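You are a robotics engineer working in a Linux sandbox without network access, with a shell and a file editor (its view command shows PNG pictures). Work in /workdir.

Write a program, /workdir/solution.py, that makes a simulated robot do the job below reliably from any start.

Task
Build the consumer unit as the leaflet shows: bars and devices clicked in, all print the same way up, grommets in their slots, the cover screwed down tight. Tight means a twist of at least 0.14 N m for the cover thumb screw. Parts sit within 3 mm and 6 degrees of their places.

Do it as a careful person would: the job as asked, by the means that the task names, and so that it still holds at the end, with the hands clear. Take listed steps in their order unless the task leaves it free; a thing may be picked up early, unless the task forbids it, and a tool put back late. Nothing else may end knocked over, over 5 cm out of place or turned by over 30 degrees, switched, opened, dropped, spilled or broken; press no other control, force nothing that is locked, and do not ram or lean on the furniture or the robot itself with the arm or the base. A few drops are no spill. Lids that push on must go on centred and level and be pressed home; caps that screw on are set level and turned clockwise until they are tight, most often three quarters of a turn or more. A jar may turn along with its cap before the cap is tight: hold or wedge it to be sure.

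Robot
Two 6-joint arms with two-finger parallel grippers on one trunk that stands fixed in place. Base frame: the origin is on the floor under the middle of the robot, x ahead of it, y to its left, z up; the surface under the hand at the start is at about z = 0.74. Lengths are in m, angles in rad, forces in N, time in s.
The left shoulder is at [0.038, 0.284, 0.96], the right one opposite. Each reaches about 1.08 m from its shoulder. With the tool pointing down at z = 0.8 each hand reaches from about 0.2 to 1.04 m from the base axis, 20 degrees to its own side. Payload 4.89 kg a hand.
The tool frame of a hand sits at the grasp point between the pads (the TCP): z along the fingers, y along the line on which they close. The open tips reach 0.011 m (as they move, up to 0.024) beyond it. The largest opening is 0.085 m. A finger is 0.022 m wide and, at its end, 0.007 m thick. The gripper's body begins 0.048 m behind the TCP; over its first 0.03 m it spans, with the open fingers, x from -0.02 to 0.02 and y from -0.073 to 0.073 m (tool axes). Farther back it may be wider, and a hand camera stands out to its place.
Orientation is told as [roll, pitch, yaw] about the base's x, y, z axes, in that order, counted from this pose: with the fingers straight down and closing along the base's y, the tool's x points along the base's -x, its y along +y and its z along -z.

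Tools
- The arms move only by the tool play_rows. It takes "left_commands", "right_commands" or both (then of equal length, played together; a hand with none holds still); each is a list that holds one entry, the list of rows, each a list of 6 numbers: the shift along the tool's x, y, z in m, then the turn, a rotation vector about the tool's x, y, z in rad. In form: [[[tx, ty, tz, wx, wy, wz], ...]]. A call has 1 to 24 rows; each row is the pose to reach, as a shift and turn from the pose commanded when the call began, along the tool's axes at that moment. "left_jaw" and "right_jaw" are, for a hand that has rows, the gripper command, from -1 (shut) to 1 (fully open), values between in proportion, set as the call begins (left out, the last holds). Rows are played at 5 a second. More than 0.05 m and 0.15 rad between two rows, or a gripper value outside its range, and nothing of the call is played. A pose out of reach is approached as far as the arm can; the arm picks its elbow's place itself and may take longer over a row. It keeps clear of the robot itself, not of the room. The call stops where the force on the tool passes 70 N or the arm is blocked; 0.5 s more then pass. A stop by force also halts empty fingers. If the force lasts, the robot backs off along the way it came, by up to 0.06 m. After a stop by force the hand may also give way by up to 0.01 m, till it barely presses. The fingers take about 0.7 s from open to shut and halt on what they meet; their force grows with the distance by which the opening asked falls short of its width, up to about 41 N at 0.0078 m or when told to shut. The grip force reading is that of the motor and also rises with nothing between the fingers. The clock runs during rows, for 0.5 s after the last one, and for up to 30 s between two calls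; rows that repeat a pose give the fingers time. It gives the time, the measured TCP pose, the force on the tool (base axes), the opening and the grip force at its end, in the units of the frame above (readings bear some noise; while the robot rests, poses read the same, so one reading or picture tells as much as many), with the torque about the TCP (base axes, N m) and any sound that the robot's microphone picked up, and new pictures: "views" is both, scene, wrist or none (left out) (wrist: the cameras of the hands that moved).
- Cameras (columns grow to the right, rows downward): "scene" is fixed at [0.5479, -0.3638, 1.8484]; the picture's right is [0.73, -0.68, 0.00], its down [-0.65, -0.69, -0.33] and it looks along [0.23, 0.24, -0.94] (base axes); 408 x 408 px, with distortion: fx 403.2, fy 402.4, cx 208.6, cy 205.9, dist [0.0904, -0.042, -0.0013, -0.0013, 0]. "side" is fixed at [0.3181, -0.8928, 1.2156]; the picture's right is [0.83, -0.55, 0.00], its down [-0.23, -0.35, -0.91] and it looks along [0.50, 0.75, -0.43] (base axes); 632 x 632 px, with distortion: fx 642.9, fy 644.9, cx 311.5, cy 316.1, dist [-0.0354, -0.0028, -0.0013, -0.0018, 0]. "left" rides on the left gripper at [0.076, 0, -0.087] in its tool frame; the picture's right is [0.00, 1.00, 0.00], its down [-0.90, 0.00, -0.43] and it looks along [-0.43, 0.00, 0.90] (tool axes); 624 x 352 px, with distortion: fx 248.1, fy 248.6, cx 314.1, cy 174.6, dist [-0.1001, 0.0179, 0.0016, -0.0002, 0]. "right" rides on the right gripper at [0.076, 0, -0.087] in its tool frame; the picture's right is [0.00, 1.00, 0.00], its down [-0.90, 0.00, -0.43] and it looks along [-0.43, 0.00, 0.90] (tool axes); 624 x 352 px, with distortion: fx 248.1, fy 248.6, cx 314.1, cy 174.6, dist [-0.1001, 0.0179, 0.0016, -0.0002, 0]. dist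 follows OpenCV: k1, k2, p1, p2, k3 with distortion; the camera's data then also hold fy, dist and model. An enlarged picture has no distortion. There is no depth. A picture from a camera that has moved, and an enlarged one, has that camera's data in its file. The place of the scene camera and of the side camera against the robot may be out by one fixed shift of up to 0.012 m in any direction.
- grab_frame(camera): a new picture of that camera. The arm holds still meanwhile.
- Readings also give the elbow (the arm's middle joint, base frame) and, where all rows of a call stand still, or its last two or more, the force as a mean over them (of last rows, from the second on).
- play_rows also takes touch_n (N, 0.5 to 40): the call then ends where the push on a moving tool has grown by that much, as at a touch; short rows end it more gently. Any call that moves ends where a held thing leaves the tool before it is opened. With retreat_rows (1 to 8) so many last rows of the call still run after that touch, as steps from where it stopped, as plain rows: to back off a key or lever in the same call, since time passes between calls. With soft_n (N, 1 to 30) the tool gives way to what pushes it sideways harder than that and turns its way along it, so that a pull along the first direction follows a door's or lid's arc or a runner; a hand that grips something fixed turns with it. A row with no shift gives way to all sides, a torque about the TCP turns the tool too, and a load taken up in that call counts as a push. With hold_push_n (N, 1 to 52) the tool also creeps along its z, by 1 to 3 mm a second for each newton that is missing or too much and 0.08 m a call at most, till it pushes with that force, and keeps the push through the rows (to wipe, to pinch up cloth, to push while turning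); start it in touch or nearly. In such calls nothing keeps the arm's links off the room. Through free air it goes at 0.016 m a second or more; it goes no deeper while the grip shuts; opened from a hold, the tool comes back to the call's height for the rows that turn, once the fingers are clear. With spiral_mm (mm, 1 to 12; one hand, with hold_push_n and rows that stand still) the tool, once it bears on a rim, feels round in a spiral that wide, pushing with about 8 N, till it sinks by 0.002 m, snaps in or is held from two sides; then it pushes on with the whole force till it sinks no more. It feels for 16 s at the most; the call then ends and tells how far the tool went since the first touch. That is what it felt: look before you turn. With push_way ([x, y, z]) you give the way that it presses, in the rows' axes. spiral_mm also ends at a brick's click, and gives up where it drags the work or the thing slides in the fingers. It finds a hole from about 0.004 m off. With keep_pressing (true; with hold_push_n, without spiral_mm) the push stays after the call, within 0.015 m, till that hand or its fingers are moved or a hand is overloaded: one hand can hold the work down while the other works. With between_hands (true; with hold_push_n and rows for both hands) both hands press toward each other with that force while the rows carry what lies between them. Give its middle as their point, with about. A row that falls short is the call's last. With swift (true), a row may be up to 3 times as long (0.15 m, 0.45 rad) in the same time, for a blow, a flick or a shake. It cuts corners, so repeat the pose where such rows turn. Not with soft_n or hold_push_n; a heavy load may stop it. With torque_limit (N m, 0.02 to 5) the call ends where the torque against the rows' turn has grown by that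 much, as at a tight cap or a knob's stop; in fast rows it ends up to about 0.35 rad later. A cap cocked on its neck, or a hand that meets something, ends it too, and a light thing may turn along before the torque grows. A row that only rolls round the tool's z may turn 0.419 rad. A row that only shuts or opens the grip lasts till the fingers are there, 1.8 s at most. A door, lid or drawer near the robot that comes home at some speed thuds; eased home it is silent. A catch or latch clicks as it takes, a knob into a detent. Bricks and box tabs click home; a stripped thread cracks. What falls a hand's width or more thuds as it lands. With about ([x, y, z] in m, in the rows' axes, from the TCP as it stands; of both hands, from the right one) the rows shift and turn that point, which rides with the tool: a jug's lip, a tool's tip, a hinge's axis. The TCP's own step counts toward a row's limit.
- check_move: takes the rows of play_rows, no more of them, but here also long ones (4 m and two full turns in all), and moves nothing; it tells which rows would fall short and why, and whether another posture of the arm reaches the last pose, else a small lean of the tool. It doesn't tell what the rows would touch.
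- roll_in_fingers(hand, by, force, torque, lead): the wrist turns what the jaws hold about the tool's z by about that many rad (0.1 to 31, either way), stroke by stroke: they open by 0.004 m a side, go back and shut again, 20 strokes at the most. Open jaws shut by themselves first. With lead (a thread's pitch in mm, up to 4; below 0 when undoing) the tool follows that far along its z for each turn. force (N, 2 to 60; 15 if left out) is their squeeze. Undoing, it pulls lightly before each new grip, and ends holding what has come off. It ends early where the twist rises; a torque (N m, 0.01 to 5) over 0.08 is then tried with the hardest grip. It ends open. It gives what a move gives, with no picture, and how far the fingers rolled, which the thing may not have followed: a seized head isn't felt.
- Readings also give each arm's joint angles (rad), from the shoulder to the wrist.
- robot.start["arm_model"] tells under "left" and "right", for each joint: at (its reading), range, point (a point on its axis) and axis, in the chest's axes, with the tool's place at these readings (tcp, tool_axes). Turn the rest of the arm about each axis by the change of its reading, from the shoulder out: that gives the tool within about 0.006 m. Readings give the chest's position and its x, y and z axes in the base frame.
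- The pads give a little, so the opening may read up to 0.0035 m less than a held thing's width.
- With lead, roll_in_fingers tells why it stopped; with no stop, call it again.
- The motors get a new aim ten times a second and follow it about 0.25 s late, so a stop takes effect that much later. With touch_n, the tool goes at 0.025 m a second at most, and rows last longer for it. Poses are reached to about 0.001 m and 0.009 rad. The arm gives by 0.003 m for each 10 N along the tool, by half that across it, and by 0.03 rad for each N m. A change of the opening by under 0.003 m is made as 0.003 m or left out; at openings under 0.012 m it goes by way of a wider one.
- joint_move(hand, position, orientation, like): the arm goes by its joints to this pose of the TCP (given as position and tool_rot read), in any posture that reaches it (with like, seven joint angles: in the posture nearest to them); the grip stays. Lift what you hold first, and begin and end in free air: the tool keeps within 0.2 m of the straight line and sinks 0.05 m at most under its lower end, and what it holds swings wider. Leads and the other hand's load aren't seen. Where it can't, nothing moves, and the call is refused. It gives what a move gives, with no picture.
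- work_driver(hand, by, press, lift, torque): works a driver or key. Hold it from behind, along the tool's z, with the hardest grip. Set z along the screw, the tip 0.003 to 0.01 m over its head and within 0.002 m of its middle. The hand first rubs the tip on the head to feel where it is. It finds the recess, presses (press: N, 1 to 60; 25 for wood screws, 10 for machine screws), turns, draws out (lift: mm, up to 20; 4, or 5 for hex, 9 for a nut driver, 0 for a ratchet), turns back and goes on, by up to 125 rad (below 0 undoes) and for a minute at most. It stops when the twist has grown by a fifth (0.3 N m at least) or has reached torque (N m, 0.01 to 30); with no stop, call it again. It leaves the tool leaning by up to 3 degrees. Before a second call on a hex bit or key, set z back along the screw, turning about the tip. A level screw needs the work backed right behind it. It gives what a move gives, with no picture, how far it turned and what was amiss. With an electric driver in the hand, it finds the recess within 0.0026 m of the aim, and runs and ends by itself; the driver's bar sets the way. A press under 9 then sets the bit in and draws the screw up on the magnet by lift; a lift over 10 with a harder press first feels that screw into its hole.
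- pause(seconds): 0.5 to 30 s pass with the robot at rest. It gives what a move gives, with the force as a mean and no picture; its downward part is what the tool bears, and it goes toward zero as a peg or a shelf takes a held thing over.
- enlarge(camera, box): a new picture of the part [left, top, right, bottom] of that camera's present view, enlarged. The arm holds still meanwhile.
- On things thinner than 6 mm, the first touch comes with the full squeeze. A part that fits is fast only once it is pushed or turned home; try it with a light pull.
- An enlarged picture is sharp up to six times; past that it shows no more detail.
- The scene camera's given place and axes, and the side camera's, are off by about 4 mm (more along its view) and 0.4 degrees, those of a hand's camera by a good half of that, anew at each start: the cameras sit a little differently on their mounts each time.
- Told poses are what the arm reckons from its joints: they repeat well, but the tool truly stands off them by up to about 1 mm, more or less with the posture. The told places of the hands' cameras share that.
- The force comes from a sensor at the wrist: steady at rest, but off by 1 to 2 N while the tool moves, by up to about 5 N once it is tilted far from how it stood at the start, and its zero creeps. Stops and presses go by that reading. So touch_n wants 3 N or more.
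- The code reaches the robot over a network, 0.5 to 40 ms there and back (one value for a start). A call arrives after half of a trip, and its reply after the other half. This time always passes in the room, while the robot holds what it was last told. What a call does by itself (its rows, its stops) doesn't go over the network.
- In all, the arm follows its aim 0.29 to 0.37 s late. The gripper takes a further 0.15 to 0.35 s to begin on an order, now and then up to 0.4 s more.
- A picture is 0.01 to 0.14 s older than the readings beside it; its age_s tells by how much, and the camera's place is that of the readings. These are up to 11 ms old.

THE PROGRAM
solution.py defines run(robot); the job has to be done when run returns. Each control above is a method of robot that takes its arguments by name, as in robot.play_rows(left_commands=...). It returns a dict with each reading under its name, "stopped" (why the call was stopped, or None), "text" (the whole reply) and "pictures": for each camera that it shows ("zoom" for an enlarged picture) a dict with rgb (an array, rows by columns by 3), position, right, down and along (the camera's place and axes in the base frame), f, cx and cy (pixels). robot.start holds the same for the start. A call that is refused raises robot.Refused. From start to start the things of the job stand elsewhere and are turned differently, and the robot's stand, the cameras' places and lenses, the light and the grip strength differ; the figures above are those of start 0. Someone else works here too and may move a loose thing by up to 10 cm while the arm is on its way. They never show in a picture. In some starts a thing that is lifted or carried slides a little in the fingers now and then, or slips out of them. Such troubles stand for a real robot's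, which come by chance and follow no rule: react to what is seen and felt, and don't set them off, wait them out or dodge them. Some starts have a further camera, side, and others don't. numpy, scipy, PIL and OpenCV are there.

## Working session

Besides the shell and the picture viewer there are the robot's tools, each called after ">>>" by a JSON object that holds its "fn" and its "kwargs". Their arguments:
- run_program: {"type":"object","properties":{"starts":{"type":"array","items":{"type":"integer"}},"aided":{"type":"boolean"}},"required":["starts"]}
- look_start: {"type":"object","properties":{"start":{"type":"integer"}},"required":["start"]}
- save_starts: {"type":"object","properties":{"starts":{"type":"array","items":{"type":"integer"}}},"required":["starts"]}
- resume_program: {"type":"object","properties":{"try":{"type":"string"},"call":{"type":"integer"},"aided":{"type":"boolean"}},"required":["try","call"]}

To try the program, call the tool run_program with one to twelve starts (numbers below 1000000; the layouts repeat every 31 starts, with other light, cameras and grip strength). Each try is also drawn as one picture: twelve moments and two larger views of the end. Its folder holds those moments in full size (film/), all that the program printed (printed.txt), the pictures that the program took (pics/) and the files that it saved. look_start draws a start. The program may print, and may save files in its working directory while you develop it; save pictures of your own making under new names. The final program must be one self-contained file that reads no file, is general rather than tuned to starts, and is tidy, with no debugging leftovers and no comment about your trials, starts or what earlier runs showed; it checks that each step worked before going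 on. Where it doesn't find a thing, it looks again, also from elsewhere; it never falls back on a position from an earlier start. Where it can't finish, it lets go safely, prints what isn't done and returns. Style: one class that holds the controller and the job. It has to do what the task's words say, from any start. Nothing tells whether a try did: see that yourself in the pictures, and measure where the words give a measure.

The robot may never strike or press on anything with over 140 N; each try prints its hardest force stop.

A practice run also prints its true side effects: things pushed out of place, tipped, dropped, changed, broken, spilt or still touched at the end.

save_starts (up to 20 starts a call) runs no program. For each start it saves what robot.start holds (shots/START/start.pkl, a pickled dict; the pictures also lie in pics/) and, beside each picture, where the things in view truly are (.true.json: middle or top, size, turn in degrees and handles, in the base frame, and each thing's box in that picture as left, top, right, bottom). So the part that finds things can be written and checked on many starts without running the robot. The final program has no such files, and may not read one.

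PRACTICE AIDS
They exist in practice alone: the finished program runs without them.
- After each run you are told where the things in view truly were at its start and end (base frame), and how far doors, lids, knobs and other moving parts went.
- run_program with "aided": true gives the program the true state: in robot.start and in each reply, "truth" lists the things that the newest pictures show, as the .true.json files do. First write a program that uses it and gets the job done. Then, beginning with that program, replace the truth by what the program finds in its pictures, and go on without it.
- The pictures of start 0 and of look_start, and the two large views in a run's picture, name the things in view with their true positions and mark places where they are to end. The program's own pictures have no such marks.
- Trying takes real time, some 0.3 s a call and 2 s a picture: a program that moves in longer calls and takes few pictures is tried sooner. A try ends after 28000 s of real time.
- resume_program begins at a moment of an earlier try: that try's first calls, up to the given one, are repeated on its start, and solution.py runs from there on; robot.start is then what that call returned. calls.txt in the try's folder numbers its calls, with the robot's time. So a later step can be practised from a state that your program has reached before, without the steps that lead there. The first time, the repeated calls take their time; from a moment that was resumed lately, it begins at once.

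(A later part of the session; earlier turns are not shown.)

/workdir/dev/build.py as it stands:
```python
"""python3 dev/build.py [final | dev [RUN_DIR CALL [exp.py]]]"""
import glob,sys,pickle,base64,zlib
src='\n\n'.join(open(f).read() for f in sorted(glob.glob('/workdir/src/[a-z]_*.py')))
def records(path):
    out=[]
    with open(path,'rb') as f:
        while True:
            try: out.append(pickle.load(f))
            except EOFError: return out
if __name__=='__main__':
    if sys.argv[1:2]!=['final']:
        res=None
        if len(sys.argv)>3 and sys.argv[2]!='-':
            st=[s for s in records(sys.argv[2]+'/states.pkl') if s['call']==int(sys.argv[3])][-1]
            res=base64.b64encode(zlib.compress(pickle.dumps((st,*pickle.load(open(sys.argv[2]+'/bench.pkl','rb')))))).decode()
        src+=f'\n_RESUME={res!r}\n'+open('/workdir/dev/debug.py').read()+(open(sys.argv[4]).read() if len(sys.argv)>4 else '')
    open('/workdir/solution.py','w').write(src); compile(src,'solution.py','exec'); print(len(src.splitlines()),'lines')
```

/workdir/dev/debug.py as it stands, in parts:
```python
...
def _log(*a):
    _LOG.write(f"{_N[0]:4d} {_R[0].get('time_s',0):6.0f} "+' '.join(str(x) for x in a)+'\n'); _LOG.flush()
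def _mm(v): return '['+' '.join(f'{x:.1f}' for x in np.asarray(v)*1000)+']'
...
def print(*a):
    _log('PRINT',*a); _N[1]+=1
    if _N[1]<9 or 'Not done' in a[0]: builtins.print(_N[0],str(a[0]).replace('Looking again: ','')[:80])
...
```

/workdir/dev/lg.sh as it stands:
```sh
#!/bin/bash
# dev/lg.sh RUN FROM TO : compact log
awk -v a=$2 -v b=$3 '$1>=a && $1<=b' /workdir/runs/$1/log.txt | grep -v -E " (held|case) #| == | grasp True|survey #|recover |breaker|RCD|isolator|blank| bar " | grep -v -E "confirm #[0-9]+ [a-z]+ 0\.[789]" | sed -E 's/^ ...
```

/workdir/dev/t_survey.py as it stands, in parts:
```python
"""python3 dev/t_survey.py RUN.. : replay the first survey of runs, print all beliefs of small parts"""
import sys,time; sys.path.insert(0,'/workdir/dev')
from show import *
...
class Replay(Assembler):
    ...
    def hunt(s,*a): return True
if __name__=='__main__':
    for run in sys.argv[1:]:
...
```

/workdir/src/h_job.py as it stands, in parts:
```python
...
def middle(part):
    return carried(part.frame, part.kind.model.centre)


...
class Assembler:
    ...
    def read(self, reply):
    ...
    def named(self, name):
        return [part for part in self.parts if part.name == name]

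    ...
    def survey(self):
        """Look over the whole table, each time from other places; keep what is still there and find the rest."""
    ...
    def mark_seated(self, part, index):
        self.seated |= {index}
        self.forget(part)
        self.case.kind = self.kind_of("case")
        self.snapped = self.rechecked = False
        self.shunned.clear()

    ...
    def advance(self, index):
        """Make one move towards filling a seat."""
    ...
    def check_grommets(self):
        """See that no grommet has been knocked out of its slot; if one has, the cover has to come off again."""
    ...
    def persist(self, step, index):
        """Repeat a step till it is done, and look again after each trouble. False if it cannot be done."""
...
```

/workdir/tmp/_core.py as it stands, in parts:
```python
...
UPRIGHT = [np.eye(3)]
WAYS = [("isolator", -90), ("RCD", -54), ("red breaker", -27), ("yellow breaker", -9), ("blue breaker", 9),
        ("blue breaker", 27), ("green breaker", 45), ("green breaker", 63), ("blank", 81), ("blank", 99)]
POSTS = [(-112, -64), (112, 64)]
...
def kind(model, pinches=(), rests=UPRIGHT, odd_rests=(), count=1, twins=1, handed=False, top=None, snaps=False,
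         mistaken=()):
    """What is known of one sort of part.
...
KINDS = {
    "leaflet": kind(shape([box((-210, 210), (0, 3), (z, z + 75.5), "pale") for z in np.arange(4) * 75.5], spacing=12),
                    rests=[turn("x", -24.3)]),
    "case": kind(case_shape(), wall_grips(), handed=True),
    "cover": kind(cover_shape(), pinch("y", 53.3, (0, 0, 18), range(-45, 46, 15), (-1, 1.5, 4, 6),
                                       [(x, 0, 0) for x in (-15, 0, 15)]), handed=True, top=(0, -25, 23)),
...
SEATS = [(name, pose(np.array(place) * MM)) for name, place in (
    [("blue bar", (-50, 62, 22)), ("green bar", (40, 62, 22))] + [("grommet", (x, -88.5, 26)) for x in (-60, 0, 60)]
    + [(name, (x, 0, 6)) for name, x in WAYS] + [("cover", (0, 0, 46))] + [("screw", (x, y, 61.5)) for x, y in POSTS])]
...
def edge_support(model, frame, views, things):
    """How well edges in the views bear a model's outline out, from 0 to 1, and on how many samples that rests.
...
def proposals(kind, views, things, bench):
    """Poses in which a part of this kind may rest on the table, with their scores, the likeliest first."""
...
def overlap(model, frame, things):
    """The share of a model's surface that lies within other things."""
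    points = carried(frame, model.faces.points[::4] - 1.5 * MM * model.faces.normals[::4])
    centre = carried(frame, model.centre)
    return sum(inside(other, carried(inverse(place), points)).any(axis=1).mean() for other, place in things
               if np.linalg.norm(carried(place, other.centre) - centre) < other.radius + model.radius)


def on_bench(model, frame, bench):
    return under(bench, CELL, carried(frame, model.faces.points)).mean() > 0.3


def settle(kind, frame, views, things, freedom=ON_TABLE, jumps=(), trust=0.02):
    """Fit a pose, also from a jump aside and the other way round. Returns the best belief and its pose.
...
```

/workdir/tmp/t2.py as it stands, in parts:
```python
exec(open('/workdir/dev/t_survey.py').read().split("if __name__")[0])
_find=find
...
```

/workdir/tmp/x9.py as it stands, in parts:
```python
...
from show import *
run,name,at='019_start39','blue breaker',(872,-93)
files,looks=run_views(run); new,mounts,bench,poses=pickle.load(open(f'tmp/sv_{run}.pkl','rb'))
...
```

View /workdir/tmp/v.png

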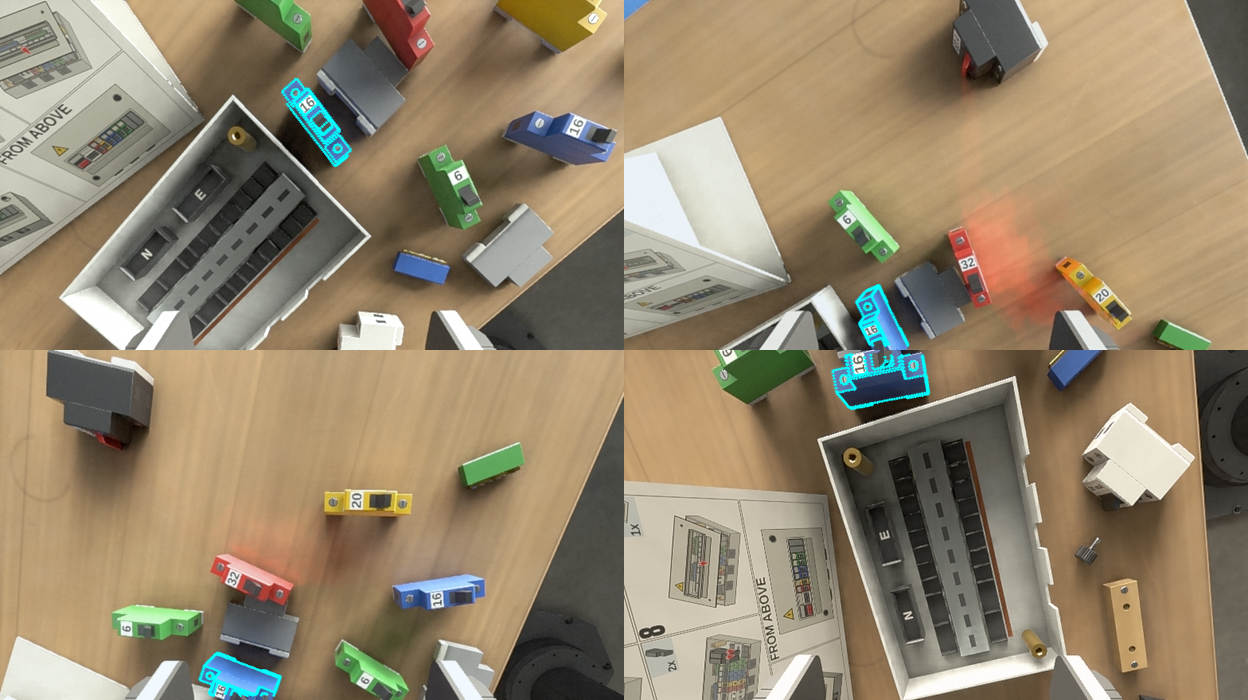

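```bash
cd /workdir && cat > tmp/x10.py <<'EOF'
import sys,time; sys.path.insert(0,'/workdir/dev')
exec(open('/workdir/dev/t_survey.py').read().split("if __name__")[0])
_find=find
def find(kind,count,views,things,bench):
    name=[n for n in KINDS if KINDS[n] is kind]
    if name==['blue breaker']:
        print('count',count)
        for s,d,G in proposals(kind,views,things,bench)[:6]:
            b,H=settle(kind,G,views,things)
            print(' ',round(s,2),d,np.round(G[:3,3]*1000),np.round(G[2,:3],1),round(b,2),np.round(H[:3,3]*1000),overlap(kind.model,H,things),on_bench(kind.model,H,bench),edge_support(kind.model,H,views,things)[1])
    r=_find(kind,count,views,things,bench); print(name,[np.round(F[:3,3]*1000) for F in r],flush=True)
    if name==['green breaker']: raise SystemExit
    return r
a=Replay('019_start39'); a.survey()
EOF
python3 tmp/x10.py
```

```text
['leaflet'] [array([1005.,  173.,  741.])]
[] [array([848.,  79., 740.])]
['cover'] [array([838., 474., 740.])]
['isolator'] [array([1074., -372.,  758.])]
['RCD'] [array([635.,  17., 758.])]
['red breaker'] [array([ 886., -208.,  740.])]
['yellow breaker'] [array([ 795., -309.,  740.])]
count 2
  0.5 0.0 [ 699. -246.  740.] [0. 0. 1.] 0.6 [ 698. -247.  740.] 0 True 927.0
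  0.42 0.0 [876. -87. 740.] [0. 0. 1.] 0.43 [876. -88. 740.] 0.0 True 696.0
  0.38 0.0 [ 829. -103.  749.] [1. 0. 0.] 0.16 [826. -95. 749.] 0.053003533568904596 True 580.0
  0.32 0.0 [ 873. -123.  749.] [-1.  0.  0.] 0.13 [ 869. -122.  749.] 0.007067137809187279 True 602.0
  0.2 0.0 [ 732. -267.  749.] [1. 0. 0.] 0.04 [ 732. -264.  749.] 0 True 899.0
  0.17 0.12 [835. -73. 780.] [0. 1. 0.] 0.18 [836. -73. 780.] 0.0 True 480.0
['blue breaker'] [array([ 698., -247.,  740.])]
['green breaker'] [array([ 978., -135.,  740.]), array([ 739., -143.,  740.])]
```

```bash
cd /workdir && cat > dev/stress2.py <<'EOF'
def _stress2(a):
    import random
    f=a.follow; done={}; limit={'screw':1,'cover':1,'grommet':2}; mode=random.choice('abb'); faked=[]
    def follow(hand,path,opening=None,**k):
        if a.held and len(path)>2 and not k and sys._getframe(1).f_code.co_name=='run_route' and not a.unsure and a.held.final:
            name=a.held.part.name; key=(name,len(a.seated)) if name!='cover' else name
            if done.get(key,0)<limit.get(name,0)-(name=='grommet' and len(a.seated)>0):
                done[key]=done.get(key,0)+1; cut=min(len(path)-1,random.randrange(len(path)//2,int(len(path)*1.1)+1))
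                f(hand,path[:cut]); _log('INJECT',name,cut,len(path),_mm(middle(a.held.part)))
                return f(hand,path[cut:cut+3]+[path[min(cut+2,len(path)-1)]]*2,a.widths[hand]+0.008)
        return f(hand,path,opening,**k)
    a.follow=follow
    def step(last):
        if last==4 and not faked: faked.append(1); _log('FAKE',mode); a.mark_seated(a.named('grommet')[0],4)
        empty={i for i in (2,3,4,15,16,17) if i<=last}-a.seated
        if empty: a.advance(min(empty))
        elif last==15 or last==4 and mode=='a': a.check_grommets()
        return not empty
    for index in (2,3,4,15,16,17):
        name=SEATS[index][0]
        steps=([a.take_stock] if index==2 else [a.draw_case_near] if index==15 else [])+[step]
        if not all(a.persist(s,index) for s in steps): print('Not done:',name); break
import sys
def _EXP(a): _stress2(a)
EOF
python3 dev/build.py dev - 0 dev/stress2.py
```

```text
2108 lines
```

>>> {"fn": "run_program", "kwargs": {"starts": [94,96,97,99,101,103,104,105], "aided": true}}

```text
start 94: the program ran to its end; ended at 1241 s after 682 calls; force stops 0; side effects: none; picture: runs/023_start94/film.png
truly, at the start (base frame, m): consumer unit case middle [0.85, 0.03, 0.767], turned -90.0 degrees; cable entry grommet middle [0.761, 0.217, 0.754], turned -100.0 degrees; cable entry grommet middle [0.733, 0.398, 0.754], turned -148.0 degrees; cable entry grommet middle [0.62, 0.344, 0.754], turned 51.0 degrees; consumer unit cover middle [0.914, 0.376, 0.751], turned -84.0 degrees; main isolator middle [1.014, -0.298, 0.758], turned 94.0 degrees; residual current device middle [0.639, -0.04, 0.758], turned 2.0 degrees; red plug-on breaker middle [0.923, -0.194, 0.777], turned -106.0 degrees; yellow plug-on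 breaker middle [0.721, -0.381, 0.777], turned -109.0 degrees; blue plug-on breaker middle [0.904, -0.141, 0.777], turned -95.0 degrees; blue plug-on breaker middle [0.789, -0.298, 0.777], turned -93.0 degrees; green plug-on breaker middle [0.913, -0.29, 0.777], turned -105.0 degrees; green plug-on breaker middle [0.8, -0.151, 0.777], turned -79.0 degrees; grey way blank middle [0.826, -0.453, 0.749], turned 73.0 degrees; grey way blank middle [0.646, -0.293, 0.749], turned -77.0 degrees; blue neutral bar middle [0.798, -0.21, 0.747], turned -166.0 degrees
truly, at the end (base frame, m): consumer unit case middle [0.821, 0.018, 0.767], turned -90.0 degrees; cable entry grommet middle [0.733, 0.018, 0.78], turned -90.0 degrees; cable entry grommet middle [0.733, -0.042, 0.78], turned -90.0 degrees; cable entry grommet middle [0.733, 0.078, 0.78], turned 90.0 degrees; consumer unit cover middle [0.821, 0.018, 0.797], turned -90.0 degrees; main isolator middle [1.014, -0.298, 0.758], turned 94.0 degrees; residual current device middle [0.638, -0.04, 0.758], turned 3.0 degrees; red plug-on breaker middle [0.923, -0.194, 0.777], turned -106.0 degrees; yellow plug-on breaker middle [0.721, -0.381, 0.777], turned -109.0 degrees; blue plug-on breaker middle [0.904, -0.141, 0.777], turned -95.0 degrees; blue plug-on breaker middle [0.789, -0.298, 0.777], turned -93.0 degrees; green plug-on breaker middle [0.913, -0.29, 0.777], turned -105.0 degrees; green plug-on breaker middle [0.8, -0.151, 0.777], turned -79.0 degrees; grey way blank middle [0.826, -0.453, 0.749], turned 73.0 degrees; grey way blank middle [0.646, -0.293, 0.749], turned -77.0 degrees; blue neutral bar middle [0.798, -0.21, 0.747], turned -166.0 degrees
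44 the grommet slipped in the fingers.
106 the grommet slipped in the fingers.
185 the cover slipped in the fingers.
261 a grommet is out of its slot.
339 the grommet slipped in the fingers.
473 the screw slipped in the fingers.
538 the fingers did not get hold of the screw.
600 the screw slipped in the fingers.
seated 6 troubles 8 real 1513

start 96: the program ran to its end; ended at 2151 s after 1100 calls; force stops 0; side effects: none; picture: runs/023_start96/film.png
truly, at the start (base frame, m): consumer unit case middle [0.853, 0.14, 0.767], turned -93.0 degrees; cable entry grommet middle [0.694, 0.399, 0.754], turned 58.0 degrees; cable entry grommet middle [0.724, 0.25, 0.754], turned -14.0 degrees; cable entry grommet middle [0.632, 0.142, 0.754], turned 38.0 degrees; consumer unit cover middle [0.879, 0.456, 0.751], turned 10.0 degrees; main isolator middle [0.96, -0.325, 0.758], turned -7.0 degrees; residual current device middle [0.799, -0.352, 0.758], turned 152.0 degrees; red plug-on breaker middle [0.99, -0.159, 0.777], turned -110.0 degrees; yellow plug-on breaker middle [0.652, -0.208, 0.777], turned -74.0 degrees; blue plug-on breaker middle [0.798, -0.058, 0.777], turned -81.0 degrees; blue plug-on breaker middle [0.779, -0.233, 0.777], turned -99.0 degrees; green plug-on breaker middle [0.793, -0.179, 0.777], turned -83.0 degrees; green plug-on breaker middle [0.772, -0.127, 0.777], turned -87.0 degrees; grey way blank middle [0.94, -0.068, 0.773], turned -115.0 degrees; grey way blank middle [0.667, 0.006, 0.749], turned -167.0 degrees; blue neutral bar middle [0.624, -0.086, 0.747], turned 88.0 degrees
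truly, at the end (base frame, m): consumer unit case middle [0.803, 0.151, 0.767], turned -93.0 degrees; cable entry grommet middle [0.715, 0.156, 0.78], turned 86.0 degrees; cable entry grommet middle [0.719, 0.216, 0.78], turned -93.0 degrees; cable entry grommet middle [0.712, 0.096, 0.78], turned 87.0 degrees; consumer unit cover middle [0.803, 0.151, 0.797], turned -93.0 degrees; main isolator middle [0.96, -0.325, 0.758], turned -7.0 degrees; residual current device middle [0.799, -0.352, 0.758], turned 152.0 degrees; red plug-on breaker middle [0.99, -0.159, 0.777], turned -110.0 degrees; yellow plug-on breaker middle [0.652, -0.208, 0.777], turned -74.0 degrees; blue plug-on breaker middle [0.798, -0.058, 0.777], turned -81.0 degrees; blue plug-on breaker middle [0.779, -0.233, 0.777], turned -99.0 degrees; green plug-on breaker middle [0.793, -0.179, 0.777], turned -83.0 degrees; green plug-on breaker middle [0.772, -0.127, 0.777], turned -87.0 degrees; grey way blank middle [0.94, -0.068, 0.773], turned -115.0 degrees; grey way blank middle [0.667, 0.006, 0.749], turned -167.0 degrees; blue neutral bar middle [0.624, -0.086, 0.747], turned 88.0 degrees
44 the grommet slipped in the fingers.
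97 the grommet slipped in the fingers.
180 the grommet slipped in the fingers.
273 a grommet is out of its slot.
357 the grommet slipped in the fingers.
451 the grommet slipped in the fingers.
566 the grommet is upside down.
643 the grommet slipped in the fingers.
seated 6 troubles 12 real 2670

start 97: the program ran to its end; ended at 4717 s after 2066 calls; force stops 0; side effects: none; picture: runs/023_start97/film.png
truly, at the start (base frame, m): consumer unit case middle [0.856, -0.014, 0.767], turned 95.0 degrees; cable entry grommet middle [0.635, 0.317, 0.754], turned 80.0 degrees; cable entry grommet middle [0.67, 0.009, 0.754], turned 150.0 degrees; cable entry grommet middle [0.718, -0.029, 0.754], turned -84.0 degrees; consumer unit cover middle [0.782, 0.348, 0.751], turned -88.0 degrees; main isolator middle [0.7, -0.476, 0.758], turned -137.0 degrees; residual current device middle [0.965, -0.492, 0.758], turned 172.0 degrees; red plug-on breaker middle [0.778, -0.239, 0.777], turned -83.0 degrees; yellow plug-on breaker middle [0.866, -0.308, 0.777], turned -100.0 degrees; blue plug-on breaker middle [0.931, -0.21, 0.777], turned -83.0 degrees; blue plug-on breaker middle [0.75, -0.374, 0.777], turned -105.0 degrees; green plug-on breaker middle [0.886, -0.369, 0.777], turned -72.0 degrees; green plug-on breaker middle [0.769, -0.318, 0.777], turned -91.0 degrees; grey way blank middle [0.648, -0.104, 0.749], turned 9.0 degrees; grey way blank middle [0.671, -0.237, 0.749], turned -115.0 degrees; blue neutral bar middle [0.592, -0.204, 0.747], turned -89.0 degrees
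truly, at the end (base frame, m): consumer unit case middle [0.771, -0.03, 0.767], turned 77.0 degrees; cable entry grommet middle [0.845, -0.108, 0.78], turned 77.0 degrees; cable entry grommet middle [0.857, -0.049, 0.78], turned 77.0 degrees; cable entry grommet middle [0.87, 0.009, 0.78], turned 77.0 degrees; consumer unit cover middle [0.771, -0.03, 0.797], turned 77.0 degrees; main isolator middle [0.7, -0.476, 0.758], turned -137.0 degrees; residual current device middle [0.965, -0.492, 0.758], turned 172.0 degrees; red plug-on breaker middle [0.778, -0.239, 0.777], turned -83.0 degrees; yellow plug-on breaker middle [0.866, -0.308, 0.777], turned -100.0 degrees; blue plug-on breaker middle [0.931, -0.21, 0.777], turned -83.0 degrees; blue plug-on breaker middle [0.75, -0.374, 0.777], turned -105.0 degrees; green plug-on breaker middle [0.886, -0.369, 0.777], turned -72.0 degrees; green plug-on breaker middle [0.769, -0.318, 0.777], turned -91.0 degrees; grey way blank middle [0.629, -0.097, 0.749], turned -11.0 degrees; grey way blank middle [0.671, -0.237, 0.749], turned -115.0 degrees; blue neutral bar middle [0.592, -0.204, 0.747], turned -89.0 degrees
44 the grommet slipped in the fingers.
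96 the grommet slipped in the fingers.
178 the grommet slipped in the fingers.
267 the cover slipped in the fingers.
338 a grommet is out of its slot.
415 the grommet slipped in the fingers.
464 there was no way to take the grommet.
574 the screw slipped in the fingers.
2066 Not done:
seated 5 troubles 41 real 6183

start 99: the program ran to its end; ended at 3822 s after 1531 calls; force stops 0; side effects: none; picture: runs/023_start99/film.png
truly, at the start (base frame, m): consumer unit case middle [0.903, 0.141, 0.767], turned -96.0 degrees; cable entry grommet middle [0.722, 0.555, 0.754], turned -168.0 degrees; cable entry grommet middle [0.773, 0.332, 0.754], turned 39.0 degrees; cable entry grommet middle [0.717, 0.43, 0.754], turned -137.0 degrees; consumer unit cover middle [0.905, 0.444, 0.751], turned -91.0 degrees; main isolator middle [0.728, -0.383, 0.758], turned 24.0 degrees; residual current device middle [0.834, -0.048, 0.777], turned -78.0 degrees; red plug-on breaker middle [1.008, -0.141, 0.777], turned -59.0 degrees; yellow plug-on breaker middle [0.793, -0.275, 0.777], turned -87.0 degrees; blue plug-on breaker middle [0.961, -0.07, 0.777], turned -108.0 degrees; blue plug-on breaker middle [0.819, -0.21, 0.777], turned -66.0 degrees; green plug-on breaker middle [1.048, -0.216, 0.777], turned -67.0 degrees; green plug-on breaker middle [0.813, -0.126, 0.777], turned -63.0 degrees; grey way blank middle [0.696, 0.155, 0.749], turned 90.0 degrees; grey way blank middle [0.697, -0.126, 0.749], turned 95.0 degrees; blue neutral bar middle [0.678, -0.267, 0.747], turned -43.0 degrees
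truly, at the end (base frame, m): consumer unit case middle [0.853, 0.277, 0.767], turned -96.0 degrees; cable entry grommet middle [0.765, 0.286, 0.78], turned 84.0 degrees; cable entry grommet middle [0.771, 0.345, 0.781], turned 84.0 degrees; cable entry grommet middle [0.764, 0.356, 0.754], turned -96.0 degrees; consumer unit cover middle [0.887, 0.586, 0.751], turned 0.0 degrees; main isolator middle [0.728, -0.383, 0.758], turned 24.0 degrees; residual current device middle [0.834, -0.048, 0.777], turned -78.0 degrees; red plug-on breaker middle [1.008, -0.141, 0.777], turned -59.0 degrees; yellow plug-on breaker middle [0.793, -0.275, 0.777], turned -87.0 degrees; blue plug-on breaker middle [0.961, -0.07, 0.777], turned -108.0 degrees; blue plug-on breaker middle [0.819, -0.21, 0.777], turned -66.0 degrees; green plug-on breaker middle [1.048, -0.216, 0.777], turned -67.0 degrees; green plug-on breaker middle [0.813, -0.126, 0.777], turned -63.0 degrees; grey way blank middle [0.696, 0.155, 0.749], turned 90.0 degrees; grey way blank middle [0.697, -0.126, 0.749], turned 95.0 degrees; blue neutral bar middle [0.678, -0.267, 0.747], turned -43.0 degrees
44 the grommet slipped in the fingers.
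114 the grommet slipped in the fingers.
199 the grommet slipped in the fingers.
322 the cover slipped in the fingers.
405 a grommet is out of its slot.
445 the grommet is not found.
526 the grommet is not where it was.
587 the grommet is not where it was.
1531 Not done:
seated 2 troubles 26 real 5132

start 101: the program ran to its end; ended at 1361 s after 714 calls; force stops 0; side effects: none; picture: runs/023_start101/film.png
truly, at the start (base frame, m): consumer unit case middle [0.85, 0.08, 0.767], turned -90.0 degrees; cable entry grommet middle [0.747, 0.28, 0.754], turned 173.0 degrees; cable entry grommet middle [0.637, 0.526, 0.754], turned 125.0 degrees; cable entry grommet middle [0.659, 0.312, 0.754], turned 154.0 degrees; consumer unit cover middle [0.839, 0.476, 0.751], turned -90.0 degrees; main isolator middle [1.068, -0.334, 0.758], turned -88.0 degrees; residual current device middle [0.664, 0.041, 0.758], turned -141.0 degrees; red plug-on breaker middle [0.883, -0.208, 0.777], turned -99.0 degrees; yellow plug-on breaker middle [0.793, -0.308, 0.777], turned -77.0 degrees; blue plug-on breaker middle [0.872, -0.093, 0.777], turned -96.0 degrees; blue plug-on breaker middle [0.697, -0.245, 0.777], turned -66.0 degrees; green plug-on breaker middle [0.975, -0.135, 0.777], turned -80.0 degrees; green plug-on breaker middle [0.736, -0.142, 0.777], turned -107.0 degrees; grey way blank middle [0.867, -0.159, 0.749], turned 89.0 degrees; grey way blank middle [0.632, -0.152, 0.749], turned 2.0 degrees; blue neutral bar middle [0.688, -0.072, 0.747], turned 28.0 degrees
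truly, at the end (base frame, m): consumer unit case middle [0.802, 0.16, 0.767], turned -90.0 degrees; cable entry grommet middle [0.714, 0.1, 0.78], turned 91.0 degrees; cable entry grommet middle [0.713, 0.219, 0.78], turned 90.0 degrees; cable entry grommet middle [0.714, 0.159, 0.78], turned -89.0 degrees; consumer unit cover middle [0.803, 0.16, 0.797], turned -90.0 degrees; main isolator middle [1.068, -0.334, 0.758], turned -88.0 degrees; residual current device middle [0.664, 0.041, 0.758], turned -141.0 degrees; red plug-on breaker middle [0.883, -0.208, 0.777], turned -99.0 degrees; yellow plug-on breaker middle [0.793, -0.308, 0.777], turned -77.0 degrees; blue plug-on breaker middle [0.872, -0.093, 0.777], turned -96.0 degrees; blue plug-on breaker middle [0.697, -0.245, 0.777], turned -66.0 degrees; green plug-on breaker middle [0.975, -0.135, 0.777], turned -80.0 degrees; green plug-on breaker middle [0.736, -0.142, 0.777], turned -107.0 degrees; grey way blank middle [0.867, -0.159, 0.749], turned 89.0 degrees; grey way blank middle [0.632, -0.152, 0.749], turned 2.0 degrees; blue neutral bar middle [0.688, -0.072, 0.747], turned 28.0 degrees
44 the grommet slipped in the fingers.
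89 the grommet slipped in the fingers.
139 the fingers did not get hold of the grommet.
234 the grommet slipped in the fingers.
327 the cover slipped in the fingers.
379 a grommet is out of its slot.
475 the grommet slipped in the fingers.
562 the screw slipped in the fingers.
seated 6 troubles 9 real 1700

start 103: the program ran to its end; ended at 4177 s after 2135 calls; force stops 0; side effects: none; picture: runs/023_start103/film.png
truly, at the start (base frame, m): consumer unit case middle [0.861, -0.013, 0.767], turned -94.0 degrees; cable entry grommet middle [0.628, 0.163, 0.754], turned 108.0 degrees; cable entry grommet middle [0.733, 0.161, 0.754], turned 143.0 degrees; cable entry grommet middle [0.739, -0.009, 0.754], turned -91.0 degrees; consumer unit cover middle [0.845, 0.332, 0.751], turned -89.0 degrees; main isolator middle [0.705, -0.521, 0.758], turned 31.0 degrees; residual current device middle [0.663, -0.402, 0.758], turned -72.0 degrees; red plug-on breaker middle [0.868, -0.307, 0.777], turned -101.0 degrees; yellow plug-on breaker middle [0.828, -0.412, 0.777], turned -79.0 degrees; blue plug-on breaker middle [0.934, -0.19, 0.777], turned -102.0 degrees; blue plug-on breaker middle [0.768, -0.346, 0.777], turned -87.0 degrees; green plug-on breaker middle [0.935, -0.377, 0.777], turned -90.0 degrees; green plug-on breaker middle [0.714, -0.27, 0.777], turned -85.0 degrees; grey way blank middle [0.672, -0.173, 0.749], turned -166.0 degrees; grey way blank middle [0.881, -0.526, 0.749], turned 160.0 degrees; blue neutral bar middle [0.7, -0.07, 0.747], turned 144.0 degrees
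truly, at the end (base frame, m): consumer unit case middle [0.85, -0.013, 0.767], turned -97.0 degrees; cable entry grommet middle [0.756, -0.063, 0.78], turned -97.0 degrees; cable entry grommet middle [0.77, 0.056, 0.78], turned -97.0 degrees; cable entry grommet middle [0.762, -0.004, 0.78], turned 84.0 degrees; consumer unit cover middle [0.85, -0.014, 0.797], turned -97.0 degrees; main isolator middle [0.705, -0.521, 0.758], turned 31.0 degrees; residual current device middle [0.663, -0.402, 0.758], turned -72.0 degrees; red plug-on breaker middle [0.868, -0.307, 0.777], turned -101.0 degrees; yellow plug-on breaker middle [0.828, -0.412, 0.777], turned -79.0 degrees; blue plug-on breaker middle [0.934, -0.19, 0.777], turned -102.0 degrees; blue plug-on breaker middle [0.768, -0.346, 0.777], turned -87.0 degrees; green plug-on breaker middle [0.935, -0.377, 0.777], turned -90.0 degrees; green plug-on breaker middle [0.714, -0.27, 0.777], turned -85.0 degrees; grey way blank middle [0.672, -0.173, 0.749], turned -166.0 degrees; grey way blank middle [0.881, -0.526, 0.749], turned 160.0 degrees; blue neutral bar middle [0.7, -0.07, 0.747], turned 144.0 degrees
44 the grommet slipped in the fingers.
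99 the grommet slipped in the fingers.
205 the grommet slipped in the fingers.
271 the fingers met something on their way to the screw.
312 the fingers met something on their way to the screw.
353 the fingers met something on their way to the screw.
394 the fingers met something on their way to the screw.
436 the fingers met something on their way to the screw.
seated 6 troubles 40 real 4922

start 104: the program ran to its end; ended at 3763 s after 1940 calls; force stops 0; side effects: none; picture: runs/023_start104/film.png
truly, at the start (base frame, m): consumer unit case middle [0.852, 0.053, 0.767], turned -94.0 degrees; cable entry grommet middle [0.693, 0.245, 0.754], turned -18.0 degrees; cable entry grommet middle [0.61, 0.223, 0.754], turned -2.0 degrees; cable entry grommet middle [0.627, 0.11, 0.754], turned 82.0 degrees; consumer unit cover middle [0.835, 0.391, 0.751], turned -91.0 degrees; main isolator middle [1.034, -0.301, 0.758], turned -70.0 degrees; residual current device middle [0.676, -0.41, 0.758], turned 157.0 degrees; red plug-on breaker middle [0.911, -0.226, 0.777], turned -75.0 degrees; yellow plug-on breaker middle [0.834, -0.346, 0.777], turned -88.0 degrees; blue plug-on breaker middle [0.883, -0.151, 0.777], turned -58.0 degrees; blue plug-on breaker middle [0.725, -0.288, 0.777], turned -64.0 degrees; green plug-on breaker middle [0.861, -0.301, 0.777], turned -75.0 degrees; green plug-on breaker middle [0.774, -0.238, 0.777], turned -89.0 degrees; grey way blank middle [0.617, -0.293, 0.749], turned 163.0 degrees; grey way blank middle [0.686, -0.027, 0.749], turned 60.0 degrees; blue neutral bar middle [0.818, -0.411, 0.747], turned 20.0 degrees
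truly, at the end (base frame, m): consumer unit case middle [0.814, 0.033, 0.767], turned -96.0 degrees; cable entry grommet middle [0.733, 0.101, 0.78], turned -96.0 degrees; cable entry grommet middle [0.72, -0.018, 0.78], turned -96.0 degrees; cable entry grommet middle [0.726, 0.041, 0.78], turned -96.0 degrees; consumer unit cover middle [0.815, 0.032, 0.797], turned -96.0 degrees; main isolator middle [1.034, -0.301, 0.758], turned -70.0 degrees; residual current device middle [0.676, -0.41, 0.758], turned 157.0 degrees; red plug-on breaker middle [0.911, -0.226, 0.777], turned -75.0 degrees; yellow plug-on breaker middle [0.834, -0.346, 0.777], turned -88.0 degrees; blue plug-on breaker middle [0.883, -0.151, 0.777], turned -58.0 degrees; blue plug-on breaker middle [0.725, -0.288, 0.777], turned -64.0 degrees; green plug-on breaker middle [0.861, -0.301, 0.777], turned -75.0 degrees; green plug-on breaker middle [0.774, -0.238, 0.777], turned -89.0 degrees; grey way blank middle [0.617, -0.293, 0.749], turned 163.0 degrees; grey way blank middle [0.682, 0.423, 0.749], turned 0.0 degrees; blue neutral bar middle [0.818, -0.411, 0.747], turned 20.0 degrees
44 the grommet slipped in the fingers.
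99 the grommet slipped in the fingers.
168 the grommet slipped in the fingers.
257 the grommet is upside down.
365 the cover slipped in the fingers.
415 the cover slipped in the fingers.
482 a grommet is out of its slot.
557 the grommet is not where it was.
1940 Not done:
seated 5 troubles 39 real 4571

start 105: the program ran to its end; ended at 2073 s after 1099 calls; force stops 0; side effects: none; picture: runs/023_start105/film.png
truly, at the start (base frame, m): consumer unit case middle [0.846, 0.016, 0.767], turned -87.0 degrees; cable entry grommet middle [0.676, 0.507, 0.754], turned -173.0 degrees; cable entry grommet middle [0.637, 0.197, 0.754], turned 69.0 degrees; cable entry grommet middle [0.646, 0.066, 0.754], turned 177.0 degrees; consumer unit cover middle [0.824, 0.315, 0.751], turned -92.0 degrees; main isolator middle [1.017, -0.39, 0.758], turned 27.0 degrees; residual current device middle [0.677, -0.42, 0.758], turned 170.0 degrees; red plug-on breaker middle [0.968, -0.248, 0.777], turned -104.0 degrees; yellow plug-on breaker middle [0.718, -0.334, 0.777], turned -98.0 degrees; blue plug-on breaker middle [0.827, -0.169, 0.777], turned -68.0 degrees; blue plug-on breaker middle [0.717, -0.283, 0.777], turned -85.0 degrees; green plug-on breaker middle [1.01, -0.306, 0.777], turned -99.0 degrees; green plug-on breaker middle [0.85, -0.296, 0.777], turned -122.0 degrees; grey way blank middle [0.588, -0.23, 0.749], turned 174.0 degrees; grey way blank middle [0.794, -0.429, 0.749], turned -70.0 degrees; blue neutral bar middle [0.693, -0.149, 0.747], turned 65.0 degrees
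truly, at the end (base frame, m): consumer unit case middle [0.818, 0.017, 0.767], turned -87.0 degrees; cable entry grommet middle [0.732, -0.049, 0.78], turned -87.0 degrees; cable entry grommet middle [0.729, 0.012, 0.78], turned 93.0 degrees; cable entry grommet middle [0.726, 0.072, 0.78], turned 93.0 degrees; consumer unit cover middle [0.818, 0.017, 0.797], turned -87.0 degrees; main isolator middle [1.017, -0.39, 0.758], turned 27.0 degrees; residual current device middle [0.677, -0.42, 0.758], turned 170.0 degrees; red plug-on breaker middle [0.968, -0.248, 0.777], turned -104.0 degrees; yellow plug-on breaker middle [0.718, -0.334, 0.777], turned -98.0 degrees; blue plug-on breaker middle [0.827, -0.169, 0.777], turned -68.0 degrees; blue plug-on breaker middle [0.717, -0.283, 0.777], turned -85.0 degrees; green plug-on breaker middle [1.01, -0.306, 0.777], turned -99.0 degrees; green plug-on breaker middle [0.85, -0.296, 0.777], turned -122.0 degrees; grey way blank middle [0.588, -0.23, 0.749], turned 174.0 degrees; grey way blank middle [0.794, -0.429, 0.749], turned -70.0 degrees; blue neutral bar middle [0.693, -0.149, 0.747], turned 65.0 degrees
45 the grommet slipped in the fingers.
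98 the grommet slipped in the fingers.
159 the grommet slipped in the fingers.
318 the cover slipped in the fingers.
359 the cover is not found.
410 a grommet is out of its slot.
470 the grommet is not where it was.
531 the grommet slipped in the fingers.
seated 6 troubles 14 real 2557
```

```bash
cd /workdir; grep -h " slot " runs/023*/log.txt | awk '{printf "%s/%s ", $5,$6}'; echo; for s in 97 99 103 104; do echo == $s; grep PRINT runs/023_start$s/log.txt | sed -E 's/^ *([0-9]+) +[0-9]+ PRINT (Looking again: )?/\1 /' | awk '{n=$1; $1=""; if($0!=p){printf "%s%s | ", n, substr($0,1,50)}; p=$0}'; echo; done
```

```text
0.85/52 0.88/52 0.24/52 0.83/52 0.85/52 0.8/52 0.83/52 0.83/52 0.18/52 0.82/52 0.86/52 0.79/52 0.85/52 0.87/52 0.03/52 0.86/52 0.89/52 0.83/52 0.81/52 0.81/52 0.07/52 0.8/52 0.81/52 0.81/52 0.82/52 0.77/52 0.12/52 0.85/52 0.83/52 0.83/52 0.86/79 0.83/78 0.08/79 0.84/79 0.83/78 0.8/79 0.84/52 0.84/52 0.82/52 0.57/29 0.29/50 0.57/30 0.67/47 0.7/52 0.84/52 0.28/52 
== 97
44 the grommet slipped in the fingers. | 267 the cover slipped in the fingers. | 338 a grommet is out of its slot. | 415 the grommet slipped in the fingers. | 464 there was no way to take the grommet. | 574 the screw slipped in the fingers. | 617 the finger tips did not meet the part. | 675 there was no way to take the screw. | 820 the finger tips cannot reach the part. | 873 the finger tips did not meet the part. | 930 there was no way to take the screw. | 1078 the screw is not found. | 1133 there was no way to take the screw. | 1228 the fingers did not get hold of the screw. | 1274 there was no way to take the screw. | 1360 the screw is not found. | 1566 the screw is not where it was. | 1611 there was no way to take the screw. | 1651 the screw is not found. | 1733 the finger tips cannot reach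 the part. | 1782 there was no way to take the screw. | 1822 the screw is not found. | 2025 the finger tips did not meet the part. | 2066 the finger tips cannot reach the part. | 2066 Not done: screw | 
== 99
44 the grommet slipped in the fingers. | 322 the cover slipped in the fingers. | 405 a grommet is out of its slot. | 445 the grommet is not found. | 526 the grommet is not where it was. | 635 the grommet is not found. | 730 the finger tips did not meet the part. | 857 the grommet is not found. | 1086 the finger tips did not meet the part. | 1145 the grommet is not found. | 1198 the grommet is not where it was. | 1254 there was no way to take the grommet. | 1302 the grommet is not found. | 1360 the fingers did not get hold of the grommet. | 1417 the grommet is not found. | 1465 the fingers did not get hold of the grommet. | 1531 the grommet is not found. | 1531 Not done: cover | 
== 103
44 the grommet slipped in the fingers. | 271 the fingers met something on their way to the scr | 762 the cover slipped in the fingers. | 802 the cover is not found. | 846 the finger tips did not meet the part. | 887 the cover is not found. | 934 there was no way to take the cover. | 1034 a grommet is out of its slot. | 1132 the grommet slipped in the fingers. | 1256 the screw slipped in the fingers. | 1387 there was no way to take the screw. | 1503 the finger tips cannot reach the part. | 1540 there was no way to take the screw. | 
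== 104
44 the grommet slipped in the fingers. | 257 the grommet is upside down. | 365 the cover slipped in the fingers. | 482 a grommet is out of its slot. | 557 the grommet is not where it was. | 637 the grommet slipped in the fingers. | 713 the grommet is upside down. | 762 there was no way to take the grommet. | 902 the grommet is upside down. | 1004 the screw slipped in the fingers. | 1125 the finger tips did not meet the part. | 1166 the finger tips cannot reach the part. | 1898 the screw is not found. | 1940 Not done: screw | 
```

```bash
cd /workdir && dev/lg.sh 023_start103 225 400 170 | head -50
```

```text
238 confirm #68 grommet -0.16 
238 hunt #82..82 grommet last [739.1 180.9 778.7] True 0 s ['[672.9 22.6 753.1][-93.3 43.0 -92.4]', '[733.3 207.5 740.0][0.0 0.0 158.8]']
238 move grommet left w 12 tilt 15 > 15 cost 2.3 final from [733.3 207.5 740.0] tip [-1.3 0.0 11.2]
256  2 off [0.1 0.2 2.6] F [-0.3, -0.1, 0.7]
257 push 8  [0.2 0.0 0.0] F [-1.9, 0.3, 7.3] w 0.0123
261 misfit [0.2 -0.2 0.1][-0.5 -0.4 0.2] snapped False
261 FAKE b
261 move screw left w 20 tilt -8 > 0 cost 6.4  from [686.6 -2.9 749.5] tip [-2.0 0.0 6.0]
264 confirm #87 screw 0.66 [0.1 0.3 -0.5][-3.0 1.3 0.1]
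267 confirm #88 screw 0.61 
271  3 off [-0.7 -0.4 7.6] F [0.2, 0.8, 0.7]
271 PRINT the fingers met something on their way to the screw.
303 move screw left w 20 tilt -8 > 0 cost 6.5  from [688.4 -5.5 749.5] tip [-2.0 0.0 6.0]
312  2 off [0.6 0.1 2.7] F [-0.1, -0.1, 0.6]
312 PRINT the fingers met something on their way to the screw.
344 move screw left w 20 tilt 8 > 0 cost 6.7  from [688.3 -5.2 749.5] tip [-3.5 0.0 6.0]
347 confirm #119 screw 0.68 
353  2 off [0.3 0.2 9.2] F [-0.2, -0.5, 1.6]
353 PRINT the fingers met something on their way to the screw.
386 move screw right w 20 tilt -15 > -15 cost 8.0  from [688.2 -5.7 749.5] tip [-1.9 0.0 6.5]
394  2 off [0.4 -0.1 4.7] F [1.1, -1.1, 0.6]
394 PRINT the fingers met something on their way to the screw.
```

```bash
cd /workdir && dev/lg.sh 023_start104 985 1270 170 | head -60; echo; dev/lg.sh 023_start97 560 880 170 | head -70
```

```text
985  2 off [0.0 -0.7 3.4] F [0.2, -0.7, -0.9]
986 push 8  [0.4 -0.1 -0.2] F [-0.7, 0.8, 5.9] w 0.0536
990 misfit [0.7 -0.1 0.8][0.5 0.1 0.1] snapped False
992 slot #317 0.86 52
992 slot #317 0.89 52
992 slot #317 0.83 52
992 move screw left w 20 tilt -45 > 45 cost 17.1 final from [617.4 159.2 749.9] tip [1.1 0.0 7.1]
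997 confirm #319 screw 0.68 
1003 INJECT screw 35 36 [762.2 150.9 837.8]
1004 PRINT the screw slipped in the fingers.
1037 confirm #320 screw -0.09 
1046 search screw 0.025 0.87 [766.4 84.8 807.5][-14.1 -109.1 -99.2] 15 s
1046 hunt #334..338 screw last [762.8 149.9 837.1] True 35 s ['[663.3 289.0 750.6][-60.3 -72.3 -29.4]', '[766.4 84.8 807.5][-14.1 -109.1 -99.2]']
1046 move screw left w 20 tilt -46 > 45 cost 17.4 final from [766.4 84.8 807.5] tip [1.1 0.0 7.1]
1064  2 off [0.1 -0.3 3.3] F [0.3, -0.8, 0.6]
1065 push 8  [-0.1 0.1 -0.1] F [-0.6, -0.3, 8.5] w 0.0194
1069 misfit [-0.2 -0.3 0.8][-0.0 3.1 -0.1] snapped False
1069 move screw left w 20 tilt -48 > 45 cost 21.0 final from [663.3 289.0 750.6] tip [1.1 0.0 7.1]
1072 confirm #343 screw 0.6 
1075 confirm #344 screw 0.53 
1081 INJECT screw 32 40 [834.1 32.7 837.8]
1082 PRINT the screw slipped in the fingers.
1114 confirm #345 screw 0.09 
1122 search screw 0.025 0.47 [821.8 -33.3 780.5][-2.4 -13.7 73.2] 12 s
1122 search screw 0.05 0.49 [820.4 -32.2 769.8][12.1 -3.1 93.7] 23 s
1122 search screw 0.09 0.51 [820.9 -34.6 786.8][10.0 -1.1 64.1] 14 s
1122 search screw 0.14 0.53 [819.8 -34.3 787.3][14.2 7.9 41.2] 18 s
1122 hunt #359..363 screw last [848.6 -12.5 837.2] True 81 s ['[819.8 -34.3 787.3][14.2 7.9 41.2]']
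1122 draw_out screw at [819.7 -34.1 786.6]
1125 PRINT the finger tips did not meet the part.
1158 confirm #363 screw 0.47 [-2.7 -2.2 0.5][-0.1 0.4 1.2]
1166 search screw 0.025 0.53 [830.8 -34.4 750.8][-26.3 -14.4 49.9] 8 s
1166 search screw 0.05 0.58 [829.8 -29.5 751.3][-7.4 -27.7 122.3] 10 s
1166 search screw 0.09 0.54 [830.9 -34.4 750.6][-23.7 -18.2 32.6] 7 s
1166 search screw 0.14 0.55 [830.1 -30.2 751.1][0.5 -22.6 63.6] 7 s
1166 hunt #377..381 screw last [819.2 -37.6 786.6] True 45 s ['[829.8 -29.5 751.3][-7.4 -27.7 122.3]']
1166 draw_out screw at [830.0 -29.3 750.6]
1166 PRINT the finger tips cannot reach the part.
1198 confirm #381 screw 0.56 [0.0 -0.4 -0.2][-0.2 0.8 -1.9]
1207 search screw 0.025 0.61 [830.7 -32.9 748.5][-10.5 -19.2 30.3] 7 s
1207 search screw 0.05 0.59 [830.4 -32.1 748.1][-15.7 -15.4 90.4] 7 s
1207 search screw 0.09 0.61 [829.3 -31.5 748.2][2.1 -13.8 30.3] 6 s
1207 search screw 0.14 0.61 [829.9 -32.4 747.8][-14.6 -11.8 89.3] 6 s
1207 hunt #395..399 screw last [830.4 -29.0 750.6] True 41 s ['[829.3 -31.5 748.2][2.1 -13.8 30.3]']
1207 draw_out screw at [829.5 -31.5 747.4]
1207 PRINT the finger tips cannot reach the part.
1239 draw_out screw at [829.8 -31.2 747.4]
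1239 PRINT the finger tips cannot reach the part.

562 slot #180 0.57 30
562 slot #180 0.67 47
562 move screw left w 20 tilt 45 > -45 cost 18.5 final from [639.3 255.3 749.9] tip [1.1 0.0 7.1]
565 confirm #181 screw 0.69 [0.0 0.1 0.8][-2.0 0.0 -0.0]
573 INJECT screw 16 25 [824.8 38.2 837.0]
574 PRINT the screw slipped in the fingers.
606 confirm #183 screw 0.05 
614 search screw 0.025 0.49 [824.6 -128.0 801.6][5.6 28.7 93.7] 11 s
614 search screw 0.05 0.5 [825.1 -132.4 801.9][-54.5 -21.7 -82.4] 9 s
614 search screw 0.09 0.5 [829.2 -131.7 802.3][-34.3 -31.3 -56.9] 12 s
614 search screw 0.14 0.49 [824.5 -130.4 801.1][-43.0 -3.5 -85.8] 12 s
614 hunt #197..201 screw last [857.9 -31.6 836.6] True 59 s ['[924.9 192.7 749.9][-5.6 89.9 5.6]', '[825.1 -132.4 801.9][-54.5 -21.7 -82.4]']
614 draw_out screw at [824.8 -133.0 801.4]
617 PRINT the finger tips did not meet the part.
651 confirm #201 screw 0.56 
651 confirm #201 screw 0.45 [3.0 -3.7 -5.6][6.6 -2.9 5.4]
660 search screw 0.025 0.48 [825.1 80.7 810.4][85.5 85.9 68.0] 8 s
660 search screw 0.05 0.43 [823.8 88.0 809.2][88.2 75.7 59.4] 7 s
660 search screw 0.09 0.51 [1155.3 131.8 759.6][-43.6 -48.1 7.7] 6 s
660 search screw 0.14 0.44 [1151.7 106.2 761.0][-5.3 107.5 -90.8] 5 s
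660 hunt #215..219 screw last [924.2 193.5 749.9] True 49 s ['[924.9 193.6 749.9][-5.3 89.9 5.3]', '[1155.3 131.8 759.6][-43.6 -48.1 7.7]']
660 confirm #201 screw 0.55 
660 confirm #201 screw 0.0 
669 search screw 0.025 0.33 [867.4 -121.3 800.3][-101.4 -139.0 -0.1] 12 s
669 search screw 0.05 0.3 [867.8 -121.6 800.4][-94.9 -145.1 0.9] 15 s
669 search screw 0.09 0.33 [869.9 -124.5 796.4][-95.9 -104.4 -10.8] 19 s
669 search screw 0.14 0.59 [872.4 -133.6 791.8][-100.2 -126.2 -23.4] 9 s
669 hunt #219..223 screw last [820.2 -138.6 801.4] True 85 s ['[925.0 193.9 749.9][-5.4 89.9 5.4]', '[872.4 -133.6 791.8][-100.2 -126.2 -23.4]']
669 draw_out screw at [872.4 -134.0 792.5]
673  2 off [0.3 -0.1 12.6] F [2.0, 0.6, -0.9]
674 push 3  [-18.8 19.3 -1.1] F [6.9, -3.4, 2.7] w 0.0
675 to [851.2 -112.7 792.5]
675 PRINT there was no way to take the screw.
707 confirm #223 case 0.35 
707 confirm #223 screw 0.34 
716 search screw 0.025 0.51 [852.3 -132.0 790.9][134.7 101.1 -43.9] 8 s
716 search screw 0.05 0.28 [848.8 -129.0 802.0][92.5 151.2 -23.6] 14 s
716 search screw 0.09 0.3 [854.2 -125.2 792.8][40.0 -73.5 91.0] 11 s
716 search screw 0.14 0.41 [848.0 -120.2 804.2][-75.0 23.1 35.9] 10 s
716 hunt #237..241 screw last [851.2 -112.7 792.5] True 66 s ['[924.9 193.2 749.9][-6.0 89.9 6.0]', '[852.3 -132.0 790.9][134.7 101.1 -43.9]']
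716 draw_out screw at [852.6 -131.7 791.6]
720  2 off [-0.1 -0.4 17.8] F [2.5, 0.0, -0.1]
721 push 3  [0.2 -29.9 -1.4] F [2.4, 0.6, -0.1] w 0.0
722 to [852.6 -161.7 791.6]
722 PRINT there was no way to take the screw.
754 confirm #241 screw 0.23 
762 search screw 0.025 0.37 [852.2 -127.1 803.4][-73.1 17.2 80.1] 12 s
762 search screw 0.05 0.24 [858.6 -123.0 790.4][-96.7 -11.9 15.5] 10 s
762 search screw 0.09 0.34 [851.4 -124.5 797.7][-62.4 -75.1 -16.9] 14 s
762 search screw 0.14 0.59 [850.3 -128.2 791.2][-130.5 -86.8 15.4] 10 s
762 hunt #255..259 screw last [852.6 -161.7 791.6] True 62 s ['[925.3 192.9 749.9][-3.8 89.9 3.8]', '[850.3 -128.2 791.2][-130.5 -86.8 15.4]']
762 draw_out screw at [850.6 -128.4 792.0]
766  2 off [-0.1 -0.2 11.9] F [2.2, 0.4, -0.1]
767 push 3  [-24.4 13.1 0.0] F [7.6, -1.9, 3.1] w 0.0
768 to [824.7 -113.4 792.0]
768 PRINT there was no way to take the screw.
802 confirm #259 stand 0.58 
802 confirm #259 screw 0.59 [0.0 0.7 -0.1][-1.8 0.0 -0.0]
802 confirm #259 case 0.29 
802 confirm #259 screw 0.36 
811 search screw 0.025 0.3 [831.0 114.6 790.9][57.7 40.0 76.8] 11 s
811 search screw 0.05 0.44 [819.3 108.2 796.7][-38.6 -123.0 -88.6] 8 s
811 search screw 0.09 0.44 [821.5 107.5 799.4][-20.1 -131.3 -114.1] 7 s
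811 search screw 0.14 0.44 [824.1 109.4 804.5][-57.1 -107.4 -88.3] 7 s
811 hunt #273..277 screw last [924.3 193.4 749.9] False 60 s ['[925.1 193.6 749.9][-5.6 89.9 5.6]']
820 search screw 0.025 0.42 [812.0 -101.9 814.7][-64.9 -61.3 81.8] 8 s
820 search screw 0.05 0.4 [773.3 -3.0 757.3][-0.7 80.2 -81.3] 8 s
820 search screw 0.09 0.52 [770.8 -14.4 774.7][19.3 19.8 -11.6] 8 s
820 search screw 0.14 0.54 [756.8 -4.1 762.4][137.8 89.4 46.1] 13 s
820 hunt #277..281 screw last [824.7 -113.4 792.0] True 69 s ['[925.1 193.6 749.9][-5.6 89.9 5.6]', '[756.8 -4.1 762.4][137.8 89.4 46.1]']
```

```bash
cd /workdir && python3 dev/build.py && rm -rf runs/017* runs/012* runs/020*/film
```

```text
2084 lines
```

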